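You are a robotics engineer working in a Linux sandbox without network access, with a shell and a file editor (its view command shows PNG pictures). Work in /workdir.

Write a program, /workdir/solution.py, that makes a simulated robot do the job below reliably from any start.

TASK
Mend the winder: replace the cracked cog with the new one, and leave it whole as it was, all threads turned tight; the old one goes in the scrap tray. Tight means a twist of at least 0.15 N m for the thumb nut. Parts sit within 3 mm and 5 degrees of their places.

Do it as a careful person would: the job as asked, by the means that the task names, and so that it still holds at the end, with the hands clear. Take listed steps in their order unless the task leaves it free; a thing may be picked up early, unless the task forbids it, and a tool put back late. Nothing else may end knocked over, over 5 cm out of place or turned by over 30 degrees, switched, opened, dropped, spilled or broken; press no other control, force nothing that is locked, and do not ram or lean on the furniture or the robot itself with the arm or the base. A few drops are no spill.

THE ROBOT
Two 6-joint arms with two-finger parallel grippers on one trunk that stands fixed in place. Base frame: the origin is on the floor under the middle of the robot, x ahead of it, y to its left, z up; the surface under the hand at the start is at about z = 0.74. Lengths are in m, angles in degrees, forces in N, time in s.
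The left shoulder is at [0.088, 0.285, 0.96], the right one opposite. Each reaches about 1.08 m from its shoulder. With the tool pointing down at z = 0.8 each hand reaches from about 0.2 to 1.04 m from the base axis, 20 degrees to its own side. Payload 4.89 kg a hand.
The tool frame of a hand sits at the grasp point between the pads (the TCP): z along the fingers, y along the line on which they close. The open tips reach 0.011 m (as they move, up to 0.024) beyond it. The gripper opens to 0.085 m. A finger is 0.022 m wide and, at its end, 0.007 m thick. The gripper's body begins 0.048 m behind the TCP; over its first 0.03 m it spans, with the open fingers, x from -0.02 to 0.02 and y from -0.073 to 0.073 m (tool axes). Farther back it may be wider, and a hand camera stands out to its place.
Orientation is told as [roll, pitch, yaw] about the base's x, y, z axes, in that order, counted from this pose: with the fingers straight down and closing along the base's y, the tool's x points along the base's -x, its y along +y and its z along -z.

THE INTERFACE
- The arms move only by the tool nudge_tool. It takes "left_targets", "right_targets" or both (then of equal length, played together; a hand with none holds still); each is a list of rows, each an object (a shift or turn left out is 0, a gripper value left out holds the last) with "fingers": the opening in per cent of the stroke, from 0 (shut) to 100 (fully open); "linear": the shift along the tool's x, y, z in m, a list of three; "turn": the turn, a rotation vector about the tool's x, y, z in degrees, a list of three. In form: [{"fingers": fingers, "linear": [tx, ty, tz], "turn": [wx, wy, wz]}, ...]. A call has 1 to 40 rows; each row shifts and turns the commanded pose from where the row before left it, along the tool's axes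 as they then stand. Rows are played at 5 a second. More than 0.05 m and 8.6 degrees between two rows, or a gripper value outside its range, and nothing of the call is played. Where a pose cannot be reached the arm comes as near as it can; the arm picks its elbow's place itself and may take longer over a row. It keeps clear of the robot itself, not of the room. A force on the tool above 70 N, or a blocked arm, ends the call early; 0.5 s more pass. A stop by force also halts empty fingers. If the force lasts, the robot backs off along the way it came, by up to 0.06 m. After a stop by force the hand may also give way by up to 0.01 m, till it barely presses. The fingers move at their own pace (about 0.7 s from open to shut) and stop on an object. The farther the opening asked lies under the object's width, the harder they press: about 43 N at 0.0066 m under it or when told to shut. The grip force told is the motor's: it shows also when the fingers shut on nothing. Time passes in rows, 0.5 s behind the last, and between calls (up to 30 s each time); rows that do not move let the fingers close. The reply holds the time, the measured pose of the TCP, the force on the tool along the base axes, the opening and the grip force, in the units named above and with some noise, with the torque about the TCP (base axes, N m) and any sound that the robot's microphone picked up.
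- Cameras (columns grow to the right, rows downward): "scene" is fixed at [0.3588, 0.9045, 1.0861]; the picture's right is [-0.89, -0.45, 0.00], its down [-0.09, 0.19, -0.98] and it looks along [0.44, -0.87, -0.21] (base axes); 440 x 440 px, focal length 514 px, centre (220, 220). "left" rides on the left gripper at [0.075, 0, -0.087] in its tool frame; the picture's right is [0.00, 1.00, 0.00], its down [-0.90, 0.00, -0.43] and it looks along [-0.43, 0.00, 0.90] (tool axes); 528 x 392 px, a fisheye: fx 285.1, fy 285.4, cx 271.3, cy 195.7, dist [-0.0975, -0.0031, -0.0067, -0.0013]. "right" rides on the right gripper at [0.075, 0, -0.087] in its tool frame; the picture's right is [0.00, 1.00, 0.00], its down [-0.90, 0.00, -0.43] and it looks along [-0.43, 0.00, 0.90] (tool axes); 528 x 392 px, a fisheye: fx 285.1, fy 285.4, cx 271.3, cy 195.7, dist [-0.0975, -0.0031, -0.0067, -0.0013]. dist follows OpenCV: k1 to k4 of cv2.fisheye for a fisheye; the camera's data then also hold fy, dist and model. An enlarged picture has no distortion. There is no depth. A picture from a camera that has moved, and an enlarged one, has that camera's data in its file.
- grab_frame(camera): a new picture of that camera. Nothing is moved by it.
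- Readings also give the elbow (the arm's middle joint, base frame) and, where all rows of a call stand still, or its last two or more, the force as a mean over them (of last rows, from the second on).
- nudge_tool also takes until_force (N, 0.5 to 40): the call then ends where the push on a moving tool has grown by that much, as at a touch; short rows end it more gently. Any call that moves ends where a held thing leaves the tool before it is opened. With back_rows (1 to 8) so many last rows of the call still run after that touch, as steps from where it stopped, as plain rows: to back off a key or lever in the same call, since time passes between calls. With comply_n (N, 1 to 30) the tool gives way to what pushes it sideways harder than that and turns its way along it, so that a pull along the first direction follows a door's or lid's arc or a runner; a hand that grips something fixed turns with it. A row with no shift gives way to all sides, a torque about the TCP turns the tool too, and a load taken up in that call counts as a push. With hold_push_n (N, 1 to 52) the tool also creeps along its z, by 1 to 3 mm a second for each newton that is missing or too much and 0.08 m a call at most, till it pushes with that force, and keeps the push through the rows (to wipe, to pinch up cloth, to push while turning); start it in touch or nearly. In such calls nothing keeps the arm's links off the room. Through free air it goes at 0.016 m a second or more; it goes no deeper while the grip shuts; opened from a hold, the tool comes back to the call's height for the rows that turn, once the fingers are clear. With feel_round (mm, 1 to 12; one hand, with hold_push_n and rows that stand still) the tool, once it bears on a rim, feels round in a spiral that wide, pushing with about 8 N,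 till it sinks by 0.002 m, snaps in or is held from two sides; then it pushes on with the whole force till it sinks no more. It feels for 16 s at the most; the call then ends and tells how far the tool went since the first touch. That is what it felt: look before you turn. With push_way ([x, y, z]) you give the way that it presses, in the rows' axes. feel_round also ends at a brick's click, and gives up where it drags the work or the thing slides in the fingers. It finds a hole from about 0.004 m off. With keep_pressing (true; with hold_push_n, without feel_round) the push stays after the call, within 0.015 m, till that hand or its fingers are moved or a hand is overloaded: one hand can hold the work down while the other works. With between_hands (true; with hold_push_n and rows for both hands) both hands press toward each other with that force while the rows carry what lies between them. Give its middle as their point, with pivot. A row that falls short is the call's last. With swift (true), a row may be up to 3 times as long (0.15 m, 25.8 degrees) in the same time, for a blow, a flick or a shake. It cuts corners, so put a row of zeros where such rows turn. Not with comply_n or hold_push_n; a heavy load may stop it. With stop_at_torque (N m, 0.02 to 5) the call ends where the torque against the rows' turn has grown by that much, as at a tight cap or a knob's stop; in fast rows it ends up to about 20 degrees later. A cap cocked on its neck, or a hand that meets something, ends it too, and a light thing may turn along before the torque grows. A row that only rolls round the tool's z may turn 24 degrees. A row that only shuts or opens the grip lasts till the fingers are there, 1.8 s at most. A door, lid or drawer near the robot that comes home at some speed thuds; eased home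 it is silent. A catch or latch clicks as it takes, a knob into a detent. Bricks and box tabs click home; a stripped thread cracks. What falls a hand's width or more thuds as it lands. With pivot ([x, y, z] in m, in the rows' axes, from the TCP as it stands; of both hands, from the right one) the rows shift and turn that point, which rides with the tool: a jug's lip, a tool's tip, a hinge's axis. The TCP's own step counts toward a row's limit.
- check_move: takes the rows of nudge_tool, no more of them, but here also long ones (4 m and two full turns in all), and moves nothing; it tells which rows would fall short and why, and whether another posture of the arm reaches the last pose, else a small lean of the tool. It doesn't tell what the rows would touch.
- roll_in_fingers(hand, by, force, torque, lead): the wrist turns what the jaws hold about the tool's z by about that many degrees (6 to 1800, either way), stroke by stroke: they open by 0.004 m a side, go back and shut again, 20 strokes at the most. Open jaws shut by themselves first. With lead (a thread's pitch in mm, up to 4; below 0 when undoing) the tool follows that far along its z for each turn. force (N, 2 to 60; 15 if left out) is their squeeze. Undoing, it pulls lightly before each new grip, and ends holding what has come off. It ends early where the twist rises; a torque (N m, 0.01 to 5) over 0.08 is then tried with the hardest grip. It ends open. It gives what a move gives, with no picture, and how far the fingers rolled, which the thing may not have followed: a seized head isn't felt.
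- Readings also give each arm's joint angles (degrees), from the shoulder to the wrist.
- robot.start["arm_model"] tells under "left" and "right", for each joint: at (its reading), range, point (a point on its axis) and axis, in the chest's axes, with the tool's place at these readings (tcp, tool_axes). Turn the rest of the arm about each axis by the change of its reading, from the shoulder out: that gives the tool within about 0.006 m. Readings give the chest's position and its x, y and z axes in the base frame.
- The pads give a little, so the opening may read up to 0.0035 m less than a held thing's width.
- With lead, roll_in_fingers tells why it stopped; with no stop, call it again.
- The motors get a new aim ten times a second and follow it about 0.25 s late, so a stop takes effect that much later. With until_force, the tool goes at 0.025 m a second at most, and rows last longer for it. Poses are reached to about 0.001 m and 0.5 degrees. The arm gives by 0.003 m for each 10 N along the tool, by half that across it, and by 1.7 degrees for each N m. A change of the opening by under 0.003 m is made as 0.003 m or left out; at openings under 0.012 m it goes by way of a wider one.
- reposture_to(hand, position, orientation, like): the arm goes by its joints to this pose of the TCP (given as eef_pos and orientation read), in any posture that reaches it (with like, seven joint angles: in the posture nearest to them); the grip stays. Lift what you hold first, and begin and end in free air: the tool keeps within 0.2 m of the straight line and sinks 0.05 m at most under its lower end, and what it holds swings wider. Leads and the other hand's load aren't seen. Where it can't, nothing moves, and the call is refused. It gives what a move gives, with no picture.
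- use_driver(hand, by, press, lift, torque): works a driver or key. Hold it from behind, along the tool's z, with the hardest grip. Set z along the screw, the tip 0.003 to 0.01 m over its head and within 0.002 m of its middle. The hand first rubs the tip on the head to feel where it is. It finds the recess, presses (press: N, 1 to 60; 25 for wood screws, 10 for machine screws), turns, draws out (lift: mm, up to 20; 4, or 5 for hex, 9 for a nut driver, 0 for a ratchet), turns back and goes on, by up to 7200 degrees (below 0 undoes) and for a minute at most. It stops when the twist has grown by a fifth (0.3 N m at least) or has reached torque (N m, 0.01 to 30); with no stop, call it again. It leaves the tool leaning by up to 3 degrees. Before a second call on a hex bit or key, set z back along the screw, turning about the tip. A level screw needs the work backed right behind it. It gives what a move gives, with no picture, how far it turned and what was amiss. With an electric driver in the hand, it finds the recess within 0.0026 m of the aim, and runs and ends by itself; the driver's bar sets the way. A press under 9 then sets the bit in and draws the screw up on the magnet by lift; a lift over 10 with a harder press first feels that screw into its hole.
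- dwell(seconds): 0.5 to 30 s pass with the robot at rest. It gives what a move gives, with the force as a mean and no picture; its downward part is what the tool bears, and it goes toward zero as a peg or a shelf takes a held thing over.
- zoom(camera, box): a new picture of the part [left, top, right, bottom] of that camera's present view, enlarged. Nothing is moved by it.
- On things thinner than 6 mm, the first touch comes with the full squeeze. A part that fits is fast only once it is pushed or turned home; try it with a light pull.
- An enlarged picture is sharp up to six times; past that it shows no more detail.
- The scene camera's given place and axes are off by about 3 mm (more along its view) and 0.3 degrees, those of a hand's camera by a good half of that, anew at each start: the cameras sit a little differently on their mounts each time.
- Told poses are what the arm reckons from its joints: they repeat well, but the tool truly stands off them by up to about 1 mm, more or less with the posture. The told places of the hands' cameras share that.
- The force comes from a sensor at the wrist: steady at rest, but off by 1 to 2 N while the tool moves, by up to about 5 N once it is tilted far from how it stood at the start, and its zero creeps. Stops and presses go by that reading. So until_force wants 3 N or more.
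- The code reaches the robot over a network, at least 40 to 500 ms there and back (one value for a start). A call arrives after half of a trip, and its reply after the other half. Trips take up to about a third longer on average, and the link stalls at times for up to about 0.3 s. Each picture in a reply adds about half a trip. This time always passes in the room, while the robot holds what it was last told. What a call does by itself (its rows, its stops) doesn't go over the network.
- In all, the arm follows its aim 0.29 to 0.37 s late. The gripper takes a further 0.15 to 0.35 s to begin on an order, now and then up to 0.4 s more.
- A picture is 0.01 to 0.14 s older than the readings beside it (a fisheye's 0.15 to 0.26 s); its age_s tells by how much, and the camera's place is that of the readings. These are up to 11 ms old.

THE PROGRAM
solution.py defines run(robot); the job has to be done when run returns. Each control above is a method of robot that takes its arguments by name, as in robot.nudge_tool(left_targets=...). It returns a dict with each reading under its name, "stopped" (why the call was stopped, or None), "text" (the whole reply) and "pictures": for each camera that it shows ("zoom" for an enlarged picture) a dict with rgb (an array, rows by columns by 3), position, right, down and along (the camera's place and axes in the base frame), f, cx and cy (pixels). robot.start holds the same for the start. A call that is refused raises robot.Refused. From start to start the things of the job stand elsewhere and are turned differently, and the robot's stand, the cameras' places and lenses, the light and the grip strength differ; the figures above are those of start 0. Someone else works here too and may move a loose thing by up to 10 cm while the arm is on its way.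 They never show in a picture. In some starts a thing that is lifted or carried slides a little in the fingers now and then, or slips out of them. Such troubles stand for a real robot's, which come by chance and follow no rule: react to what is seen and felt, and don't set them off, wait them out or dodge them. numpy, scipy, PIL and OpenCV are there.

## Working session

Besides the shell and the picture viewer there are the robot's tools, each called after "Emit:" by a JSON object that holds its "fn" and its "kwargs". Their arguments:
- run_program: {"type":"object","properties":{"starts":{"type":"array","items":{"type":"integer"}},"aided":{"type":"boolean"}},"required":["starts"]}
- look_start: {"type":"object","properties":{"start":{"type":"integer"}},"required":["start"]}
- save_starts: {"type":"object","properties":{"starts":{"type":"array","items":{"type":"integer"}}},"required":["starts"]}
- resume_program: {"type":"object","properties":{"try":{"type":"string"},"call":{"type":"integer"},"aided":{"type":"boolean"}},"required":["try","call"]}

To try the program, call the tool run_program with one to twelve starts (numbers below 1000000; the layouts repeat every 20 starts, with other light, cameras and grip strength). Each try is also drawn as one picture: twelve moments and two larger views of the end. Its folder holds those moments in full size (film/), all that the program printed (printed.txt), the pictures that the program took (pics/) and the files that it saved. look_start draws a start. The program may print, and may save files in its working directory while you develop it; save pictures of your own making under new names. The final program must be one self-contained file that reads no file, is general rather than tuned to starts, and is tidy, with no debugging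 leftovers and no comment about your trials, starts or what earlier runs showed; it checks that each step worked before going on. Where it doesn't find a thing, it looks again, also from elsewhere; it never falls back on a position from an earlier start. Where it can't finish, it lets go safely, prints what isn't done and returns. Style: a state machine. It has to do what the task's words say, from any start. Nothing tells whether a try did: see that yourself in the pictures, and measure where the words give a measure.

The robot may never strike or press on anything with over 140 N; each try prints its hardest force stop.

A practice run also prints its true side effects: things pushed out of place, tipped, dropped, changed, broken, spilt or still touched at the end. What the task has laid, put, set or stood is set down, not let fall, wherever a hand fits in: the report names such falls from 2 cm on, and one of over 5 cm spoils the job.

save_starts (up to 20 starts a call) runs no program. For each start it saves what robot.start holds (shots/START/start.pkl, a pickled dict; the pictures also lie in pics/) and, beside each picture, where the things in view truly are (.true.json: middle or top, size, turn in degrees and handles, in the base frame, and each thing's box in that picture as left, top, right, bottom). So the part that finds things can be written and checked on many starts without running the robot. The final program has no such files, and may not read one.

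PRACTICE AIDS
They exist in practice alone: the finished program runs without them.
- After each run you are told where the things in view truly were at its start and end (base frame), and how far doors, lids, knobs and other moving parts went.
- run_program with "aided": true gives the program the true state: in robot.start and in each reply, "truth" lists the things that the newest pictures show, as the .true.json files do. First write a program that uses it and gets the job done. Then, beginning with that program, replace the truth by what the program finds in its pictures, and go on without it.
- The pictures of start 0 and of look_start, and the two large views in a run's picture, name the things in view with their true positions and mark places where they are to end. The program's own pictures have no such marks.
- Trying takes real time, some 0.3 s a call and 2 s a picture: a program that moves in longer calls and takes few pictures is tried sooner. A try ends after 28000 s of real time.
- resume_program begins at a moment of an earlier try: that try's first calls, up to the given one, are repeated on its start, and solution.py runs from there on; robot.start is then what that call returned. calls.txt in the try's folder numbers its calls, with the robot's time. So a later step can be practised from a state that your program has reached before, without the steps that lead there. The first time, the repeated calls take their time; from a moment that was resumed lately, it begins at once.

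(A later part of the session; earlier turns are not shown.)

```bash
cd /workdir; cat runs/019_start1/log.txt | cut -c1-220 | tail -80; ls runs/019_start1 | head -30
```

```text
    tug True
      play#99 4  tool [649.1 267.5 821. ] yaw 90.0 e [-0.05  0.05 -0.27] F [ 0.4 -0.7 -0.6] M [ 0.09  0.05 -0.02] w 24.8   
    tug False
[#99 t216] lift take off left nut left tries 1
      play#100 2 {'until_force': 8} tool [649.1 267.4 826.9] yaw 90.0 e [-0.04 -0.05 -0.37] F [ 0.4 -1.4 -0.2] M [ 0.2   0.06 -0.02] w 24.8   
[#100 t217] deliver take off left nut left tries 1
[#100 t217] put_down take off left nut left tries 1
    place (-150.0,120.0,0.0) yaw -180.0 tilt 0.0 0.1s
    grip p025 True [0.87] off (1.1,1.0,-0.2) yaw 0.0 tilt 0.1 0.1s
      play#104 9 {'until_force': 3.5} tool [499.8 280.6 767.3] yaw 90.0 e [0. 0. 0.] F [ 0.1 -0.6  0.5] M [0.06 0.   0.01] w 24.8 stopped in row 7 ( the force on the tool changed  
    measure left nut p026 True [0.93] (499.1,280.4,740.0) yaw -179.9 tilt 0.0 0.2s
[#107 t228] step_done take off left nut left tries 1
[#107 t228] next_step take off left nut left tries 1
[#107 t228] locate take off right nut left tries 0
    grasp left True ((0, 0, 6), True, array([  0.,  -0., -90.])) 0.1s
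    refresh p027 [0.76, 0.74, 0.5, 0.5] 0.2s
    measure base p029,p028 True [0.87] (648.7,161.2,740.0) yaw 0.3 tilt 0.0 0.3s
    measure right nut p028 True [0.95] (649.4,54.7,785.0) yaw 0.3 tilt 0.0 0.1s
[#112 t238] take take off right nut left tries 1
      play#117 4 {'until_force': 6} tool [649.8  55.  810.6] yaw -89.9 e [ 0.42  0.34 -0.36] F [0.3 0.2 0.1] M [-0.03  0.04  0.01] w 44.7   
[#121 t252] unscrew take off right nut left tries 1
      play#143 5  tool [649.   54.1 817. ] yaw 89.9 e [-0.32 -0.54 -2.97] F [ 0.7 -0.6 -8.5] M [0.02 0.   0.02] w 24.8   
    tug True
      play#147 5  tool [648.9  54.2 817.6] yaw 90.1 e [-0.42 -0.44 -2.87] F [ 1.7 -0.5 -7.5] M [0.   0.16 0.03] w 24.8   
    tug True
      play#151 4  tool [648.8  54.3 820.7] yaw 89.9 e [-0.52 -0.34 -0.17] F [0.1 0.1 0.3] M [-0.02  0.02 -0.02] w 24.8   
    tug False
[#151 t338] lift take off right nut left tries 1
      play#152 3 {'until_force': 8} tool [648.9  54.4 827. ] yaw 89.9 e [-0.41 -0.25 -0.17] F [ 1.3  0.1 -0.4] M [-0.01  0.19  0.  ] w 24.8   
[#152 t339] deliver take off right nut left tries 1
[#152 t339] put_down take off right nut left tries 1
    place (-180.0,-135.0,0.0) yaw 179.9 tilt 0.0 0.1s
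    grip p030 True [0.85] off (0.9,1.0,-0.2) yaw 0.0 tilt 0.2 0.2s
      play#156 9 {'until_force': 3.5} tool [470.1  26.4 766.9] yaw 89.9 e [0. 0. 0.] F [ 0.3 -0.1  1.1] M [0.02 0.01 0.02] w 24.8 stopped in row 7 ( the force on the tool changed  
    measure right nut p031 True [0.93] (469.6,25.8,740.0) yaw -179.8 tilt 0.0 0.2s
[#159 t351] step_done take off right nut left tries 1
[#159 t351] next_step take off right nut left tries 1
[#159 t351] locate take off cover left tries 0
    grasp left True ((0, 0, 4.5), True, array([  0.  ,  -0.  , -89.73])) 0.1s
    refresh p032 [0.77, 0.73, 0.61, 0.82, 0.71, 0.55] 0.2s
    measure base p034,p033 True [0.79] (648.7,160.6,740.0) yaw 0.1 tilt 0.0 0.5s
    measure cover p033 True [0.97] (648.7,160.7,776.0) yaw 0.1 tilt 0.0 0.1s
[#164 t361] take take off cover left tries 1
      play#166 4 {'until_force': 6} tool [648.6 160.5 799.8] yaw -90.0 e [-0.12 -0.13  0.58] F [-0.1 -0.4  0.5] M [ 0.06 -0.01  0.01] w 68.8   
[#169 t370] lift take off cover left tries 1
      play#170 13 {'until_force': 8} tool [648.4 160.5 837.2] yaw -89.8 e [-0.16 -0.08  0.22] F [ 0.7  0.1 -0.7] M [-0.01  0.11  0.  ] w 48.0   
[#170 t373] deliver take off cover left tries 1
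[#170 t373] put_down take off cover left tries 1
    place (0.0,285.0,0.0) yaw 0.1 tilt 0.0 0.1s
    grip p035 True [0.95] off (-0.1,-0.5,0.0) yaw -0.0 tilt 0.1 0.1s
      play#174 9 {'until_force': 3.5} tool [647.8 445.9 762.8] yaw -89.4 e [0. 0. 0.] F [ 0.  -0.1  0. ] M [ 0.06 -0.05 -0.02] w 48.0 stopped in row 8 ( the force on the tool changed  
    measure cover p036 True [0.97] (647.4,445.6,740.0) yaw 0.6 tilt 0.0 0.1s
[#177 t387] step_done take off cover left tries 1
[#177 t387] next_step take off cover left tries 1
[#177 t387] locate scrap old cog left tries 0
    grasp left True ((0, 0, 31), True, array([ 0., -0., -0.])) 0.1s
    refresh p037 [0.59, 0.61, 0.41] 0.2s
    measure base p039,p038 True [0.66] (647.8,160.8,740.0) yaw 0.2 tilt 0.0 0.5s
    measure old cog p038 True [0.87] (648.0,112.5,764.0) yaw 0.2 tilt 0.0 0.1s
[#182 t394] take scrap old cog left tries 1
      play#184 6 {'until_force': 6} tool [648.2 112.4 808.2] yaw 0.1 e [ 0.21 -0.08  0.2 ] F [ 0.4 -0.5  0.9] M [0.06 0.07 0.02] w 38.0   
[#186 t402] lift scrap old cog left tries 1
      play#187 12 {'until_force': 8} tool [648.  112.6 843.2] yaw 0.1 e [-0.11  0.2   0.05] F [ 0.3 -0.1  0.8] M [ 0.03  0.05 -0.01] w 18.0   
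[#187 t405] deliver scrap old cog left tries 1
[#187 t405] scrap scrap old cog left tries 1
    measure tray p040 True [0.46] (672.3,-80.8,740.0) yaw 10.8 tilt 0.0 0.2s
    grip p041 True [0.71, 0.65, 0.71, 0.47, 0.45, 0.76] off (-0.1,1.0,-0.5) yaw 0.6 tilt 0.1 0.4s
      play#192 9 {'until_force': 3.5} tool [672.1 -82.  788.4] yaw -0.4 e [0. 0. 0.] F [0.4 0.  1.7] M [0.   0.06 0.02] w 18.0 stopped in row 7 ( the force on the tool changed  
    measure old cog p042 True [0.83] (671.9,-82.0,744.0) yaw -0.3 tilt 0.0 0.3s
[#195 t419] step_done scrap old cog left tries 2
[#195 t419] next_step scrap old cog left tries 2
[#195 t419] locate fit new cog left tries 0
    grasp left True ((0, 0, 31), True, array([ 0., -0., -0.])) 0.1s
    find new cog p043 True [0.63, 0.69, 0.72, 0.9, 0.95, 0.29, 0.0, 0.32, 0.21] (540.5,-11.7,740.0) yaw 131.2 tilt 0.0 0.7s
    refresh p043 [] 1.0s
    measure new cog p044 False [0.01] (540.5,-11.7,740.0) yaw 131.2 tilt 0.0 0.3s
[#199 t430] search fit new cog left tries 1
    find new cog p046 False [0.57, 0.67, 0.91, 0.49, 0.01, 0.09, 0.17, 0.21] (540.5,-11.7,740.0) yaw 131.2 tilt 0.0 0.7s
    refresh p046 [] 0.9s
    find new cog p045,p046 False [0.01, 0.19] (540.5,-11.7,740.0) yaw 131.2 tilt 0.0 1.3s
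calls.txt
film
film.png
log.txt
p001.pkl
p001.png
p002.pkl
p002.png
p003.pkl
p003.png
p004.pkl
p004.png
p005.pkl
p005.png
p006.pkl
p006.png
p007.pkl
p007.png
p008.pkl
p008.png
p009.pkl
p009.png
p010.pkl
p010.png
p011.pkl
p011.png
p012.pkl
p012.png
p013.pkl
p013.png
```

```bash
cd /workdir; cat dev/src/a_geometry.py dev/src/b_parts.py
```

```text
"""Mend the ball winder: take it apart, swap the cracked cog and build it up again.

Parts are found by colour and then measured by fitting their shapes to the edges in the
hand cameras' pictures.  Poses are 4 x 4 matrices in the base frame; shapes are given in mm.
"""
from dataclasses import dataclass
from functools import cache
from itertools import product

import cv2
import numpy as np
from scipy.spatial.transform import Rotation

MM = 0.001
TABLE_Z = 0.74
UP = np.array([0.0, 0.0, 1.0])


class Trouble(Exception):
    """A step cannot be finished."""


class Dropped(Trouble):
    """The hand has lost what it held."""


# ---------------------------------------------------------------- poses

def pose(position=(0, 0, 0), turn=(0, 0, 0)):
    """The pose with this position and this rotation vector (degrees)."""
    T = np.eye(4)
    T[:3, :3] = Rotation.from_rotvec(turn, degrees=True).as_matrix()
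    T[:3, 3] = position
    return T


def upright(position, yaw=0.0):
    return pose(position, (0, 0, yaw))


def hand_down(position, yaw=0.0):
    """The tool with its fingers straight down; at yaw 0 its camera is on the robot's side."""
    return upright(position, yaw) @ pose(turn=(0, 180, 0))


def inverse(T):
    return np.linalg.inv(T)


def apply(T, points):
    return np.asarray(points) @ T[:3, :3].T + T[:3, 3]


def shifted(T, shift):
    return pose(shift) @ T


def turned(T, turn, centre):
    """T turned by a rotation vector (degrees, base axes) about a point."""
    return pose(centre, turn) @ pose(-np.asarray(centre)) @ T


def turn_between(A, B):
    """The rotation vector (degrees, base axes) that takes the axes of A to those of B."""
    return Rotation.from_matrix(B[:3, :3] @ A[:3, :3].T).as_rotvec(degrees=True)


def blend(A, B, share):
    return pose(A[:3, 3] + share * (B[:3, 3] - A[:3, 3]), share * turn_between(A, B)) @ pose(-A[:3, 3]) @ A


def yaw_of(T):
    return np.degrees(np.arctan2(-T[0, 1], T[1, 1]))


def tilt_of(T):
    return np.degrees(np.arccos(np.clip(T[2, 2], -1, 1)))


def wrap(angle, period=360.0):
    return (angle + period / 2) % period - period / 2


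def norm(vectors):
    return np.linalg.norm(vectors, axis=-1)


def unit(vectors):
    return vectors / (norm(vectors)[..., None] + 1e-12)


# ---------------------------------------------------------------- shapes

def segments(corners, step=1.2 * MM):
    """Points and directions along a chain of straight lines."""
    rows = []
    for a, b in zip(corners[:-1], corners[1:]):
        n = int(norm(b - a) / step + 1.01)
        points = a + np.outer((np.arange(n) + 0.5) / n, b - a)
        rows.append(np.hstack([points, np.tile(unit(b - a), (n, 1))]))
    return np.vstack(rows)


def circle(radius, z, x=0.0, y=0.0):
    """Points and directions along a level circle."""
    n = int(4.3 * radius + 8.1)
    a = np.arange(n) * 2 * np.pi / n
    c, s, zero = np.cos(a), np.sin(a), np.zeros(n)
    return np.column_stack([(x + radius * c) * MM, (y + radius * s) * MM, zero + z * MM, -s, c, zero])


def teeth(count, root, tip, z):
    """Points and directions along the outline of a cog."""
    a = (np.arange(count + 1)[:, None] + [-0.3, -0.14, 0.14, 0.3]).ravel()[:-3] * 2 * np.pi / count
    r = np.resize([root, tip, tip, root], len(a))
    return segments(np.column_stack([r * np.cos(a), r * np.sin(a), np.full(len(a), z)]) * MM, 2 * MM)


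class Cone:
    """An upright frustum.  `shows` names its crisp edges: bottom, top, sides."""

    def __init__(self, r0, r1, z0, z1, x=0.0, y=0.0, shows="bts", colour=None):
        self.rims = [circle(r, z, x, y) for key, r, z in (("b", r0, z0), ("t", r1, z1)) if key in shows]
        self.r0, self.r1, self.z0, self.z1 = r0 * MM, r1 * MM, z0 * MM, z1 * MM
        self.at = np.array([x, y]) * MM
        self.slope = (r1 - r0) / (z1 - z0)
        self.shows, self.colour = shows, colour

    def edges(self, eye):
        rows = list(self.rims)
        towards = eye[:2] - self.at
        cosine = (self.r0 + self.slope * (eye[2] - self.z0)) / (norm(towards) + 1e-9)
        if "s" in self.shows and abs(cosine) < 1:
            for a in np.arctan2(towards[1], towards[0]) + np.array([-1, 1]) * np.arccos(cosine):
                out = np.array([np.cos(a), np.sin(a)])
                rows.append(segments(np.array([[*(self.at + self.r0 * out), self.z0],
                                               [*(self.at + self.r1 * out), self.z1]])))
        return rows

    def distance(self, p):
        radius = self.r0 + self.slope * (np.clip(p[..., 2], self.z0, self.z1) - self.z0)
        radial = norm(p[..., :2] - self.at) - radius
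        axial = np.maximum(self.z0 - p[..., 2], p[..., 2] - self.z1)
        return np.hypot(np.maximum(radial, 0), np.maximum(axial, 0)) + np.minimum(np.maximum(radial, axial), 0)

    def hides(self, p, ray, skin):
        dz = np.where(abs(ray[:, 2]) < 1e-9, 1e-9, ray[:, 2])
        ta, tb = (self.z0 + skin - p[:, 2]) / dz, (self.z1 - skin - p[:, 2]) / dz
        near, far = np.maximum(np.minimum(ta, tb), 0), np.minimum(np.maximum(ta, tb), 1)
        o, d = p[:, :2] - self.at, ray[:, :2]
        r, dr = self.r0 - skin + self.slope * (p[:, 2] - self.z0), self.slope * dz
        a, b, c = (d * d).sum(1) - dr * dr, (o * d).sum(1) - r * dr, (o * o).sum(1) - r * r
        t = np.array([near, far, np.clip(-b / np.maximum(a, 1e-12), near, far)])
        return (near < far) & ((a * t * t + 2 * b * t + c).min(0) < 0)

    def surface(self, step):
        rows = []
        profile = np.array([[0, 0, self.z0], [self.r0, 0, self.z0], [self.r1, 0, self.z1], [0, 0, self.z1]])
        for r, _, z in np.vstack([profile, segments(profile, step)[:, :3]]):
            a = np.linspace(0, 2 * np.pi, int(2 * np.pi * r / step) + 3)[1:]
            rows.append(np.column_stack([self.at[0] + r * np.cos(a), self.at[1] + r * np.sin(a), 0 * a + z]))
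        return np.vstack(rows)


class Box:
    """A block.  `shows` names its crisp edges: bottom, top, sides."""

    def __init__(self, x, y, z, shows="bts", colour=None):
        self.low, self.high = np.sort([x, y, z]).T * MM
        ring = np.array([[x[i], y[j], 0] for i, j in ((0, 0), (1, 0), (1, 1), (0, 1), (0, 0))]) * MM
        bottom, top = ring + z[0] * MM * UP, ring + z[1] * MM * UP
        chains = {"b": [bottom], "t": [top], "s": [np.array(pair) for pair in zip(bottom[:4], top)]}
        self.lines = [segments(chain) for key in shows for chain in chains[key]]
        self.colour = colour

    def edges(self, eye):
        return self.lines

    def distance(self, p):
        d = np.maximum(self.low - p, p - self.high)
        return norm(np.maximum(d, 0)) + np.minimum(d.max(-1), 0)

    def hides(self, p, ray, skin):
        ray = np.where(abs(ray) < 1e-9, 1e-9, ray)
        ta, tb = (self.low + skin - p) / ray, (self.high - skin - p) / ray
        return np.maximum(np.minimum(ta, tb).max(1), 0) < np.minimum(np.maximum(ta, tb).min(1), 1)

    def surface(self, step):
        axes = [np.linspace(a, b, int((b - a) / step) + 2) for a, b in zip(self.low, self.high)]
        grid = np.stack(np.meshgrid(*axes), -1).reshape(-1, 3)
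        return grid[self.distance(grid) > -1e-6]


class Shape:
    """Solids and further edge lines that make up one rigid thing.

    `period` is the turn about z after which it looks the same (0 if it is round).
    """

    def __init__(self, solids, lines=(), colour=None, step=5 * MM, period=360):
        self.solids, self.lines, self.step, self.period = solids, list(lines), step, period
        self.skins = [solid.surface(step) for solid in solids]
        points = np.vstack(self.skins)
        colours = np.repeat([solid.colour or colour or "" for solid in solids], [len(s) for s in self.skins])
        outside = self.distance(points) > -0.2 * MM
        self.points, self.colours = points[outside], colours[outside]
        self.middle = (points.min(0) + points.max(0)) / 2
        self.radius = norm(points - self.middle).max()

    def edges(self, eye):
        return np.vstack([np.zeros((0, 6))] + self.lines + [row for s in self.solids for row in s.edges(eye)])

    def distance(self, points):
        return np.min([solid.distance(points) for solid in self.solids], axis=0)

    def normals(self, points):
        return unit(np.stack([self.distance(points + d) - self.distance(points - d) for d in np.eye(3) * MM / 2], -1))

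    def hides(self, points, eye):
        """Which points the shape hides from the eye."""
        rays = eye - points
        share = np.clip(((self.middle - points) * rays).sum(1) / (rays * rays).sum(1), 0, 1)
        near = norm(points + share[:, None] * rays - self.middle) < self.radius
        if near.any():
            near[near] = np.any([solid.hides(points[near], rays[near], 0.1 * MM) for solid in self.solids], axis=0)
        return near


class Body:
    """A shape at a pose."""

    def __init__(self, name, shape, T=np.eye(4)):
        self.name, self.shape, self.T = name, shape, T

    @property
    def position(self):
        return self.T[:3, 3]

    @property
    def middle(self):
        return apply(self.T, self.shape.middle)

    @property
    def points(self):
        return apply(self.T, self.shape.points)

    def distance(self, points):
        return self.shape.distance(apply(inverse(self.T), points))

    def hides(self, points, eye):
        back = inverse(self.T)
        return self.shape.hides(apply(back, points), apply(back, eye))


def carry(bodies, T):
    """Move the bodies as one so that the first comes to T."""
    motion = T @ inverse(bodies[0].T)
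    for body in bodies:
        body.T = motion @ body.T


class Terrain:
    """A map of the greatest height near each place on the table."""

    CELL, CORNER, SIZE = 3 * MM, np.array([0.15, -0.8]), (420, 600)

    def __init__(self, bodies, margin):
        heights = np.full(self.SIZE, TABLE_Z, np.float32)
        for body in bodies:
            points = body.points
            np.maximum.at(heights, self.cells(points), points[:, 2])
        heights = cv2.morphologyEx(heights, cv2.MORPH_CLOSE, np.ones((5, 5)))
        width = 2 * round(margin / self.CELL) + 1
        self.heights = cv2.dilate(heights, cv2.getStructuringElement(cv2.MORPH_ELLIPSE, (width, width)))

    @classmethod
    def cells(cls, points):
        index = np.clip(np.round((points[..., :2] - cls.CORNER) / cls.CELL), 0, np.array(cls.SIZE) - 1).astype(int)
        return index[..., 0], index[..., 1]

    def depth(self, points):
        """How far the lowest of these points lies under the terrain."""
        return (self.heights[self.cells(points)] - points[..., 2]).max(-1)


# ---------------------------------------------------------------- the things of the job

STUD_Y, COG_Y, GEAR_Y = 106.5, -48.4, 30.0


def chamfered(radius, z0, z1, chamfer, y=0.0, colour=None):
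    return [Cone(radius, radius, z0, z1 - chamfer, y=y, colour=colour),
            Cone(radius, radius - chamfer, z1 - chamfer, z1, y=y, shows="t", colour=colour)]


def cog_shape(colour):
    return Shape([Cone(16.2, 16.2, 0, 9.9, shows=""), *chamfered(9, 10, 42, 1.2)],
                 [teeth(24, 16.5, 19.5, 10)], colour, 4 * MM, period=15)


def wire_guide():
    """The yarn guide at the base's far corner, as a chain of short rods."""
    path = segments(np.array([[54, -122, 22], [54, -122, 48], [68, -148, 128]]) * MM, 8 * MM)[:, :3] / MM
    return [Cone(2.5, 2.5, z - 4, z + 4, x, y, "") for x, y, z in path] + [Cone(7, 7, 126, 142, 70, -151, "")]


BASE = Shape(
    [Box((-65.3, 65.3), (-135.3, 123.6), (0, 19.5), shows="t", colour="teal"),
     Box((-63, 63), (-133, 121.3), (19.5, 22), shows="", colour="teal"),
     Cone(12, 12, 22, 23.6, y=COG_Y, shows="t"), *chamfered(4, 23.6, 51, 1, COG_Y),
     *chamfered(12, 22, 36, 1.2, -STUD_Y, "teal"), *chamfered(12, 22, 36, 1.2, STUD_Y, "teal"),
     Cone(3.1, 3.1, 36, 51.8, y=-STUD_Y), Cone(3.1, 3.1, 36, 51.8, y=STUD_Y), *wire_guide()], step=7 * MM)
GEAR = Shape([Cone(60, 60, 0, 10, shows=""), *chamfered(9, 10, 42, 1.2)], step=7 * MM, period=0)
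COVER = Shape([Box((-24.15, 24.15), (-121.6, 121.6), (0, 8.9))],
              [circle(r, 8.9, y=y) for r, y in ((3.3, -STUD_Y), (9.6, COG_Y), (9.6, GEAR_Y), (3.3, STUD_Y))],
              "cream", 6 * MM)
NUT = Shape([Cone(6, 6, 0, 2.1, shows=""), Cone(12.25, 12.25, 2.1, 9.6)], [circle(2.9, 9.6)], "yellow", 3 * MM,
            period=0)
CORE = Shape([Cone(25.7, 25.7, 0, 3.1), Cone(18.8, 12.7, 3.1, 91, shows="s"), Cone(15.7, 15.7, 91, 93.6),
              Cone(15.7, 13, 93.6, 95, shows="")], colour="red", period=0)
CRANK = Shape([Cone(12.7, 12.7, 0, 17.6, shows="bs"), Cone(12.7, 12, 17.6, 18.5, shows="t"),
               Box((-6.2, 6.2), (11, 45.3), (12.1, 17.9), shows="bt"), Cone(4, 4, 0, 12.1, y=40, shows="bs"),
               Cone(4.9, 7.9, 17.9, 27, y=40, shows="bs", colour="tan"),
               Cone(7.9, 7.9, 27, 46.3, y=40, shows="ts", colour="tan"),
               Cone(7.9, 6, 46.3, 48, y=40, shows="", colour="tan")], colour="black", step=4 * MM)
TRAY = Shape([Box((-52, 52), (-52, 52), (0, 4), shows=""),
              *(Box(*((s * 51, s * 54.2), (-50, 50))[::order], (4, 24), shows="t")
                for s in (-1, 1) for order in (-1, 1))], colour="orange", step=7 * MM, period=90)
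LEAFLET = Shape([Box((0, 300), (-210, 210), (-2, 0), shows="t", colour="paper"),
                 *(Box(x, y, (0, 0.5), shows="", colour="print")
                   for x, y in (((16, 32), (-185, -74)), ((56, 72), (-185, -74)), ((25, 50), (-45, 50)),
                                ((192, 220), (95, 170))))], step=10 * MM)
LEAFLET_LEAN = pose((0, 0, 4 * MM), (0, -60, 0))


def finger_tip(opening):
    """How far the finger tips reach beyond the TCP."""
    return np.interp(opening, [0.0, 0.025, 0.05, 0.07, 0.085], [0.024, 0.024, 0.0215, 0.017, 0.011])


@cache
def gripper_shape(opening, camera=True):
    """The gripper with its wrist and camera, in the tool frame."""
    gap, tip = opening / 2 / MM, finger_tip(opening) / MM
    solids = [Box((-21, 21), (-40, 40), (-78, -48)), Cone(42, 42, -200, -70), Cone(60, 60, -300, -200),
              Box((-64, -38), (-18, 18), (-128, -78))] + camera * [Box((58, 98), (-18, 18), (-125, -84))]
    for s in (-1, 1):
        solids += [Box((-11, 11), (s * gap, s * (gap + 8)), (tip - 38, tip)),
                   Box((-8, 8), (s * gap, s * (gap + 14)), (tip - 38, tip - 6)),
                   Box((-19, 19), (s * (gap - 1), s * (gap + 30)), (tip - 60, tip - 40)),
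                   Box((-19, 19), (s * (gap / 2 + 2), s * (gap / 3 + 59)), (-95, tip - 60))]
    return Shape(solids, step=10 * MM)


@dataclass(eq=False)
class Pinch:
    """A place (mm) where the fingers can close across a part's z axis, with their tips `depth` beyond it."""
    point: tuple
    width: float
    depth: float
    along_x: bool = False


@dataclass(eq=False)
class Kind:
    """How a kind of part is handled."""
    shape: Shape
    pinches: list  # the first is the one by which the part is fitted
    yaw: float  # of the tool at the winder
    rise: float  # mm above its seat at which the part comes free
    peek: float  # mm by which it is held aside so that the camera sees its seat
    push: float = 8.0  # N that send it home


CRANKS = Kind(CRANK, [Pinch((0, 0, 9), 26, 6, True), Pinch((0, 40, 37), 16, 9)], -90, 11, 0, push=28)
CORES = Kind(CORE, [Pinch((0, 0, 54), 33, 11)], 0, 12, 30)
NUTS = Kind(NUT, [Pinch((0, 0, 6), 24, 4)], 90, 8, 15)
COVERS = Kind(COVER, [Pinch((0, y, 4.5), 48, 3, True) for y in (0, -25, 55, -75, 85)], -90, 30, 0)
OLD_COGS, NEW_COGS = (Kind(cog_shape(colour), [Pinch((0, 0, 31), 18, 11)], 0, 27, 25) for colour in ("yellow", "white"))


class Part(Body):
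    """A part that comes off.  `seat` is its pose on the winder, in the base plate's frame."""

    def __init__(self, name, kind, y, z, seated=True):
        super().__init__(name, kind.shape, pose((0, y * MM, z * MM)))
        self.kind, self.seat, self.seated = kind, self.T, seated
```

```bash
cd /workdir; cat dev/src/c_vision.py dev/src/d_search.py
```

```text
# ---------------------------------------------------------------- pictures

HUES = {"teal": (172, 36, 0.22), "red": (6, 14, 0.42), "orange": (27, 10, 0.5), "yellow": (48, 9, 0.3),
        "tan": (36, 10, 0.18)}  # middle and half width of the hue, least saturation
ALIKE = {"yellow": ["tan"], "tan": ["yellow", "orange", "cream"], "white": ["cream"], "cream": ["white"]}


class View:
    """One picture with its camera and the gripper that shows in it."""

    def __init__(self, picture, mount=np.eye(4), gripper=None):
        self.rgb = np.ascontiguousarray(picture["rgb"])
        self.told = np.eye(4)
        self.told[:3] = np.array([picture[key] for key in ("right", "down", "along", "position")]).T
        self.told[:3, :3] = Rotation.from_matrix(self.told[:3, :3]).as_matrix()
        self.T = self.told @ mount
        self.focal = np.array([picture["f"], picture.get("fy", picture["f"])])
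        self.centre = np.array([picture["cx"], picture["cy"]]) - 0.5
        self.dist = picture["dist"] if picture.get("model") == "fisheye" else None
        self.gripper = gripper
        self._slopes, self._hsv = {}, None

    @property
    def eye(self):
        return self.T[:3, 3]

    def bend(self, angle):
        return angle * np.polyval([*self.dist[::-1], 1], angle * angle)

    def project(self, points, T=None):
        p = apply(inverse(self.T if T is None else T), points)
        if self.dist is None:
            return self.centre + self.focal * p[..., :2] / np.maximum(p[..., 2:], 1e-6)
        r = norm(p[..., :2]) + 1e-12
        angle = np.minimum(np.arctan2(r, p[..., 2]), 1.3)
        return self.centre + self.focal * p[..., :2] * (self.bend(angle) / r)[..., None]

    def rays(self, pixels):
        p = (np.asarray(pixels, float) - self.centre) / self.focal
        if self.dist is not None:
            angles = np.linspace(0, 1.3, 400)
            r = norm(p) + 1e-12
            p = p * (np.tan(np.interp(r, self.bend(angles), angles)) / r)[..., None]
        return unit(np.concatenate([p, np.ones_like(p[..., :1])], -1) @ self.T[:3, :3].T)

    def on_level(self, pixels, z):
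        rays = self.rays(pixels)
        return self.eye + rays * ((z - self.eye[2]) / np.minimum(rays[..., 2], -0.02))[..., None]

    def sees(self, points, bodies=(), border=3):
        """Which points lie in the picture and are hidden neither by a body nor by the gripper."""
        uv = self.project(points)
        seen = ((uv > border) & (uv < np.array(self.rgb.shape[1::-1]) - 1 - border)).all(-1)
        seen &= unit(points - self.eye) @ self.T[:3, 2] > 0.55
        for body in [*bodies, self.gripper]:
            if body is not None and seen.any():
                seen[seen] = ~body.hides(points[seen], self.eye)
        return seen

    def pixel_size(self, point):
        return norm(point - self.eye) / self.focal[0]

    def slopes(self, blur):
        """Products of the colour gradients (xx, xy, yy) at this blur, in units of the grain."""
        blur = round(max(blur, 1.0) * 2) / 2
        if blur not in self._slopes:
            log = np.log(cv2.GaussianBlur(self.rgb.astype(np.float32), (0, 0), blur) + 25)
            colour = log - 0.4 * log.mean(2, keepdims=True)
            dx, dy = (cv2.Scharr(colour, -1, i, 1 - i) * blur / 32 for i in (1, 0))
            products = np.dstack([(a * b).sum(2) for a, b in ((dx, dx), (dx, dy), (dy, dy))])
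            grain = np.quantile(products[::3, ::3, 0] + products[::3, ::3, 2], 0.4)
            self._slopes[blur] = products / (2.5 * grain + 0.006 ** 2)
        return self._slopes[blur]

    def edge_strength(self, uv, normal, blur):
        """How strong an edge with this normal is at these pixels; about 1 is the faintest that counts."""
        xx, xy, yy = np.moveaxis(sample(self.slopes(blur), uv), -1, 0)
        nx, ny = normal[..., 0], normal[..., 1]
        across = xx * nx * nx + 2 * xy * nx * ny + yy * ny * ny
        return np.sqrt(np.maximum(across - 2 * (xx + yy - across), 0))

    def silhouette(self, bodies):
        """The pixels that these bodies cover."""
        mask = np.zeros(self.rgb.shape[:2], np.uint8)
        for body in bodies:
            for skin in body.shape.skins:
                points = apply(body.T, skin)
                uv = self.project(points[unit(points - self.eye) @ self.T[:3, 2] > 0.3])
                if len(uv) > 2:
                    cv2.fillConvexPoly(mask, cv2.convexHull(np.round(uv).astype(np.int32)), 1)
        return cv2.dilate(mask, np.ones((5, 5))) > 0

    def colours(self):
        """Hue, saturation and brightness relative to the table's colour, and the pixels that are of use."""
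        if self._hsv is None:
            rgb = cv2.GaussianBlur(self.rgb.astype(np.float32), (0, 0), 0.8) + 1
            rays = self.rays(np.dstack(np.meshgrid(np.arange(rgb.shape[1]), np.arange(rgb.shape[0]))))
            usable = (rays @ self.T[:3, 2] > 0.58) & (rays[..., 2] < -0.3) & ~self.silhouette([self.gripper])
            pixels = rgb[usable]
            pixels = pixels[pixels.max(1) > np.quantile(pixels.max(1), 0.25)]
            saturation = 1 - pixels.min(1) / pixels.max(1)
            white = np.median(pixels[saturation < np.quantile(saturation, 0.7)], axis=0)
            self._hsv = *cv2.split(cv2.cvtColor(rgb / white, cv2.COLOR_RGB2HSV)), usable
        return self._hsv

    def lustre(self, table):
        """How much brighter each pixel is than the lit table round it."""
        blue = cv2.GaussianBlur(self.rgb[..., 2].astype(np.float32), (0, 0), 1.0) + 1
        sums = cv2.GaussianBlur(np.dstack([blue * table, table])[::4, ::4], (0, 0), 4) + 1e-4
        level = np.where(table[::4, ::4], blue[::4, ::4], sums[..., 0] / sums[..., 1])
        level = cv2.morphologyEx(np.clip(level, 1, 255).astype(np.uint8), cv2.MORPH_CLOSE, np.ones((9, 9)))
        return blue / cv2.resize(cv2.medianBlur(level, 19).astype(np.float32), blue.shape[::-1])

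    def likeness(self, colour, scene):
        """For each pixel, from -1 to 1, whether it has this colour; 0 where a known thing could be the cause."""
        if colour == "print":
            return np.maximum(self.likeness("teal", scene), 0)
        hue, saturation, value, usable = self.colours()
        if colour in HUES:
            middle, width, least = HUES[colour]
            like = np.minimum((width - abs(wrap(hue - middle))) / 3, (saturation - least) / 0.08)
            like = np.minimum(like, (value - 0.12) / 0.08)
        elif colour == "black":
            like = np.minimum((0.52 - value) / 0.12, (0.42 - saturation) / 0.1)
        else:
            like = np.minimum((0.3 - saturation) / 0.08, (value - 0.7) / 0.15)
            brighter = np.clip((self.lustre(usable & (like > 0) & ~self.silhouette(scene)) - 1.1) / 0.06, -1, 1)
            like = np.minimum(like, 0.4 + 0.6 * brighter if colour == "white" else 0.4 + 0.3 * brighter)
        like = np.clip(like, -0.6, 1).astype(np.float32)
        doubles = [body for body in scene if set(body.shape.colours) & {"paper", colour, *ALIKE.get(colour, ())}]
        return np.where(self.silhouette(doubles), np.minimum(like, 0), like) * usable


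def sample(image, uv):
    """The image's values at these pixels."""
    flat = uv.reshape(-1, 2).astype(np.float32)
    grid = np.resize(flat, (len(flat) // 1024 + 1, 1024, 2))
    values = cv2.remap(image, grid, None, cv2.INTER_LINEAR)
    return values.reshape(-1, *image.shape[2:])[:len(flat)].reshape(*uv.shape[:-1], *image.shape[2:])


# ---------------------------------------------------------------- fitting shapes to edges

def visible_edges(view, bodies, scene, most=700):
    """Points on the bodies' edges that the view should show, with their normals in the picture."""
    points, along = [], []
    for body in bodies:
        rows = body.shape.edges(apply(inverse(body.T), view.eye))
        points.append(apply(body.T, rows[:, :3]))
        along.append(rows[:, 3:] @ body.T[:3, :3].T)
    points, along = np.vstack(points), np.vstack(along)
    seen = view.sees(points, [*bodies, *(body for body in scene if body not in bodies)])
    seen &= abs((unit(points - view.eye) * along).sum(1)) < 0.97
    keep = np.flatnonzero(seen)[::int(seen.sum() / most) + 1]
    points, along = points[keep], along[keep]
    tangent = unit(view.project(points + 0.1 * MM * along) - view.project(points))
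    return points, tangent[:, ::-1] * [1, -1]


def match_edges(view, points, normals, reach):
    """For each point, the offset (pixels) and the weight of the best edge within reach (pixels)."""
    steps = np.linspace(-1.25, 1.25, 31) * reach
    uv = view.project(points)[:, None] + steps[:, None] * normals[:, None]
    strength = view.edge_strength(uv, normals[:, None], min(reach / 4, 2.5))
    before, here, after = strength[:, :-2], strength[:, 1:-1], strength[:, 2:]
    peaks = (here >= before) & (here > after) & (here > 1)
    merit = peaks * here / (here + 3) * np.exp(-(steps[1:-1] / reach) ** 2)
    best = (np.arange(len(points)), merit.argmax(1))
    bend = np.minimum(before[best] - 2 * here[best] + after[best], -1e-6)
    offset = steps[1:-1][best[1]] + np.clip((before[best] - after[best]) / (2 * bend), -1, 1) * (steps[1] - steps[0])
    return offset, peaks[best] * here[best] / (here[best] + 3)


def move_bodies(bodies, motion, centre):
    for body in bodies:
        body.T = shifted(turned(body.T, motion[3:], centre), motion[:3] * MM)


def sweep(views, bodies, scene, span, yaws=(0,)):
    """Move the bodies, level and by up to span, to where their edges suit the pictures best."""
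    centre = bodies[0].position.copy()
    step = max(span / 14, 0.4 * MM, 0.8 * min(view.pixel_size(centre) for view in views))
    axis = np.arange(-np.ceil(span / step), np.ceil(span / step) + 1) * step
    shifts = np.stack(np.meshgrid(axis, axis, [0]), -1).reshape(-1, 3)
    merit = np.zeros((len(yaws), len(shifts)))
    for view in views:
        points, normals = visible_edges(view, bodies, scene, most=350)
        for i, yaw in enumerate(yaws if len(points) else ()):
            spun = apply(turned(np.eye(4), yaw * UP, centre), points)
            strength = view.edge_strength(view.project(spun + shifts[:, None]), normals,
                                          0.55 * step / view.pixel_size(centre))
            merit[i] += (strength / (strength + 4)).sum(1)
    i, j = np.unravel_index(merit.argmax(), merit.shape)
    move_bodies(bodies, np.array([*shifts[j] / MM, 0, 0, yaws[i]]), centre)


def fit(views, bodies, scene, freedom, axes=np.eye(3), reaches=(1.6, 1.2, 0.9, 0.7, 0.5, 0.5), mount=None):
    """Move the bodies as one till their edges lie on those in the pictures.

    `freedom` tells how far they may be off, in mm and degrees along and about `axes`.  With
    `mount` (the same for the camera) the views' cameras are corrected as well.  Returns the
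    share of the edges that the pictures show.
    """
    spread = np.concatenate([freedom, np.zeros(6) if mount is None else mount]) + 1e-6
    total, share = np.zeros(12), 0.0
    to_base = np.kron(np.eye(2), axes)
    centre = bodies[0].middle
    for reach in reaches:
        normal, gradient = np.diag(spread ** -2.0), -total / spread ** 2
        shown = count = 0
        for view in views:
            points, normals = visible_edges(view, bodies, scene)
            if len(points) < 8:
                continue
            size = view.pixel_size(centre) / MM
            window = max(reach / size, 1.5 + reach)
            offset, weight = match_edges(view, points, normals, window)
            shown += np.sum((weight > 0) & (abs(offset) < max(0.35 / size, 0.9)))
            count += len(points)
            uv, columns = view.project(points), []
            for k, small in enumerate(0.01 * np.eye(12)):
                if spread[k] < 1e-5:
                    moved = uv
                elif k < 6:
                    motion = to_base @ small[:6]
                    moved = view.project(apply(shifted(turned(np.eye(4), motion[3:], centre), motion[:3] * MM), points))
                else:
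                    moved = view.project(points, view.T @ pose(small[6:9] * MM, small[9:]))
                columns.append(((moved - uv) * normals).sum(1) / 0.01)
            slope = np.array(columns).T
            weight = weight / (1 + (2 * offset / window) ** 2) ** 2 / max(0.35 / size, 1.0) ** 2
            normal += slope.T @ (slope * weight[:, None])
            gradient += slope.T @ (offset * weight)
        step = np.linalg.solve(normal, gradient)
        total += step
        move_bodies(bodies, to_base @ step[:6], centre)
        for view in views:
            view.T = view.T @ pose(step[6:9] * MM, step[9:])
        share = shown / max(count, 30)
    return share


def calibrate(pairs, bodies):
    """Fit the bodies and the camera's mount together to pairs of pictures taken from several sides."""
    rows, places, start = [], [], bodies[0].T
    for pair in pairs:
        carry(bodies, start)
        sweep(pair, bodies, bodies, 9 * MM, (-0.7, 0, 0.7))
        fit(pair, bodies, bodies, [3, 3, 2, 0, 0, 1], reaches=(2, 1.5, 1.2, 1, 0.8))
        rows.append(np.hstack([np.eye(3)[:, :2], -pair[0].T[:3, :3]]))
        places.append(bodies[0].position - TABLE_Z * UP)
    x, y, *offset = np.linalg.lstsq(np.vstack(rows), np.concatenate(places), rcond=None)[0]
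    carry(bodies, upright((x, y, TABLE_Z), yaw_of(bodies[0].T)))
    views = [view for pair in pairs for view in pair]
    for view in views:
        view.T = view.T @ pose(offset)
    return fit(views, bodies, bodies, [3, 3, 0, 0, 0, 1], reaches=(2, 1.6, 1.3, 1, 0.8, 0.6, 0.5, 0.5),
               mount=[2, 2, 3, 0.3, 0.3, 0.3])


# ---------------------------------------------------------------- searching by colour

class Template:
    """Colour swatches and outline of some bodies, by which to rate many poses of them at once."""

    def __init__(self, bodies, views, scene):
        self.shape, self.views = bodies[0].shape, views
        self.random = np.random.default_rng(0)
        rows, names = [], []
        for body in bodies:
            shape, T = body.shape, inverse(bodies[0].T) @ body.T
            keep = (shape.colours != "") & (shape.colours != "paper")
            for other in bodies:
                if other is not body:
                    keep &= ~other.hides(body.points, bodies[0].middle + UP)
            rows.append(np.hstack([apply(T, shape.points[keep]), shape.normals(shape.points[keep]) @ T[:3, :3].T]))
            names += list(shape.colours[keep])
        keep = self.random.permutation(len(names))[:260]
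        self.swatches, self.names = np.vstack(rows)[keep], np.array(names)[keep]
        self.sizes = {name: np.sqrt(sum(np.sum(body.shape.colours == name) * body.shape.step ** 2 for body in bodies) / 7)
                      for name in sorted(set(names)) if names.count(name) > len(names) / 6}
        others = [body for body in scene if body not in bodies]
        self.maps = [{name: view.likeness(name, others) for name in set(names)} for view in views]
        self.outline = None
        if self.shape in (COVER, LEAFLET):
            edges = self.shape.edges(UP)
            edges = edges[edges[:, 2] > edges[:, 2].max() - 0.2 * MM]
            self.outline = edges[::len(edges) // 150]

    def rate(self, poses, blur=1.5 * MM):
        """About 1 for a pose that suits the pictures, 0 for one out of sight and less for a wrong one."""
        turn, shift = poses[:, :3, :3].transpose(0, 2, 1), poses[:, None, :3, 3]
        points, normals = self.swatches[:, :3] @ turn + shift, self.swatches[:, 3:] @ turn
        merit = np.zeros(len(poses))
        for view, maps in zip(self.views, self.maps):
            facing, uv = np.maximum((unit(view.eye - points) * normals).sum(-1), 0), view.project(points)
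            for name, likeness in maps.items():
                mine = self.names == name
                merit += (facing[:, mine] * sample(likeness, uv[:, mine])).sum(1) / (0.25 * len(mine))
            if self.outline is not None:
                line = self.outline[:, :3] @ turn + shift
                uv = view.project(line)
                normal = unit(view.project(line + MM * self.outline[:, 3:] @ turn) - uv)[..., ::-1] * [1, -1]
                strength = view.edge_strength(uv, normal, blur / view.pixel_size(poses[0, :3, 3]))
                merit += 3 * (strength / (strength + 4) * (sample(view.colours()[3] * 1.0, uv) > 0.5)).mean(1)
        return merit / len(self.views)

    def patches(self, colour):
        """Eye and ray to each of those patches of a colour whose size suits best."""
        found = []
        for view, maps in zip(self.views, self.maps):
            mask = cv2.morphologyEx((maps[colour] > 0.3).astype(np.uint8), cv2.MORPH_OPEN, np.ones((3, 3)))
            mask = cv2.morphologyEx(mask, cv2.MORPH_CLOSE, np.ones((5, 5)))
            _, _, stats, centres = cv2.connectedComponentsWithStats(mask)
            for area, centre in zip(stats[1:, cv2.CC_STAT_AREA], centres[1:]):
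                place = view.on_level(centre, TABLE_Z + 0.02)
                misfit = abs(np.log(np.sqrt(area) * view.pixel_size(place) / self.sizes[colour]))
                if misfit < 1.3 and 0.3 < place[0] < 1.2 and abs(place[1]) < 0.75:
                    found.append((misfit, view.eye, view.rays(centre)))
        return [entry[1:] for entry in sorted(found, key=lambda entry: entry[0])[:4 + 2 * len(self.views)]]

    def seeds(self, turns, floors):
        """Poses with these rotations and at these heights that put the body on the patches."""
        poses, origins = [], floors - (turns[:, 2] @ self.shape.points.T).min(1)
        for colour in self.sizes:
            mine = self.swatches[self.names == colour, :3]
            for eye, ray in self.patches(colour):
                marks = self.random.choice(mine, len(turns))
                marks[::2] = mine.mean(0)
                marks = np.einsum("nij,nj->ni", turns, marks)
                some = np.tile(np.eye(4), (len(turns), 1, 1))
                some[:, :3, :3] = turns
                some[:, :3, 3] = eye + np.outer((origins + marks[:, 2] - eye[2]) / ray[2], ray) - marks
                poses += list(some)
        return np.array(poses)

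    def distinct(self, poses, merits, most):
        """The best of the poses that differ from each other."""
        shape = self.shape
        marks = shape.middle + shape.radius / 2 * np.array([[0, 0, 1], [0, 0, -1], [0, shape.period > 90, 0]])
        order = np.argsort(-merits)[:40 * most]
        places, keep = marks @ poses[order, :3, :3].transpose(0, 2, 1) + poses[order, None, :3, 3], []
        for i, place in enumerate(places):
            if len(keep) < most and (norm(places[keep] - place).max(1) > min(shape.radius / 3, 0.012)).all():
                keep.append(i)
        return poses[order[keep]]

    def climb(self, poses, wander, most):
        """Improve the poses by ever smaller random steps (mm, degrees); returns the best distinct ones."""
        if not len(poses):
            return []
        middle = self.shape.middle
        merits = np.concatenate([self.rate(poses[i:i + 1000], 4 * MM) for i in range(0, len(poses), 1000)])
        poses = self.distinct(poses, merits, 3 * most)
        for scale in np.geomspace(1, 0.12, 14):
            steps = self.random.normal(size=(len(poses) * 40, 6)) * wander * scale
            steps[::40] = 0
            tried = np.repeat(poses, 40, axis=0)
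            centres = tried[:, :3, :3] @ middle + tried[:, :3, 3] + steps[:, :3] * MM
            tried[:, :3, :3] = Rotation.from_rotvec(steps[:, 3:], degrees=True).as_matrix() @ tried[:, :3, :3]
            tried[:, :3, 3] = centres - tried[:, :3, :3] @ middle
            merits = self.rate(tried, (1 + 3 * scale) * MM).reshape(-1, 40)
            poses = tried[np.arange(len(poses)) * 40 + merits.argmax(1)]
        poses = self.distinct(poses, merits.max(1), most)
        return list(poses[self.rate(poses) > 0.08])


def find_standing(bodies, views, scene):
    """Poses at which the pictures may show the bodies standing on the table, the likeliest first."""
    template, reach = Template(bodies, views, scene), bodies[0].shape.radius / MM / 6
    turns = Rotation.from_rotvec(np.outer(np.linspace(0, 2 * np.pi, 300), UP)).as_matrix()
    return template.climb(template.seeds(turns, TABLE_Z), np.array([reach, reach, 0, 0, 0, 8]), 3)


def find_leaflet(bodies, views, scene):
    """Poses at which the pictures may show the leaflet on its stand."""
    template = Template(bodies, views, scene)
    turns = np.array([(upright((0, 0, 0), yaw) @ LEAFLET_LEAN)[:3, :3] for yaw in np.linspace(-30, 30, 600)])
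    return template.climb(template.seeds(turns, TABLE_Z + 3 * MM), np.array([12, 12, 0, 0, 0, 4]), 3)
```

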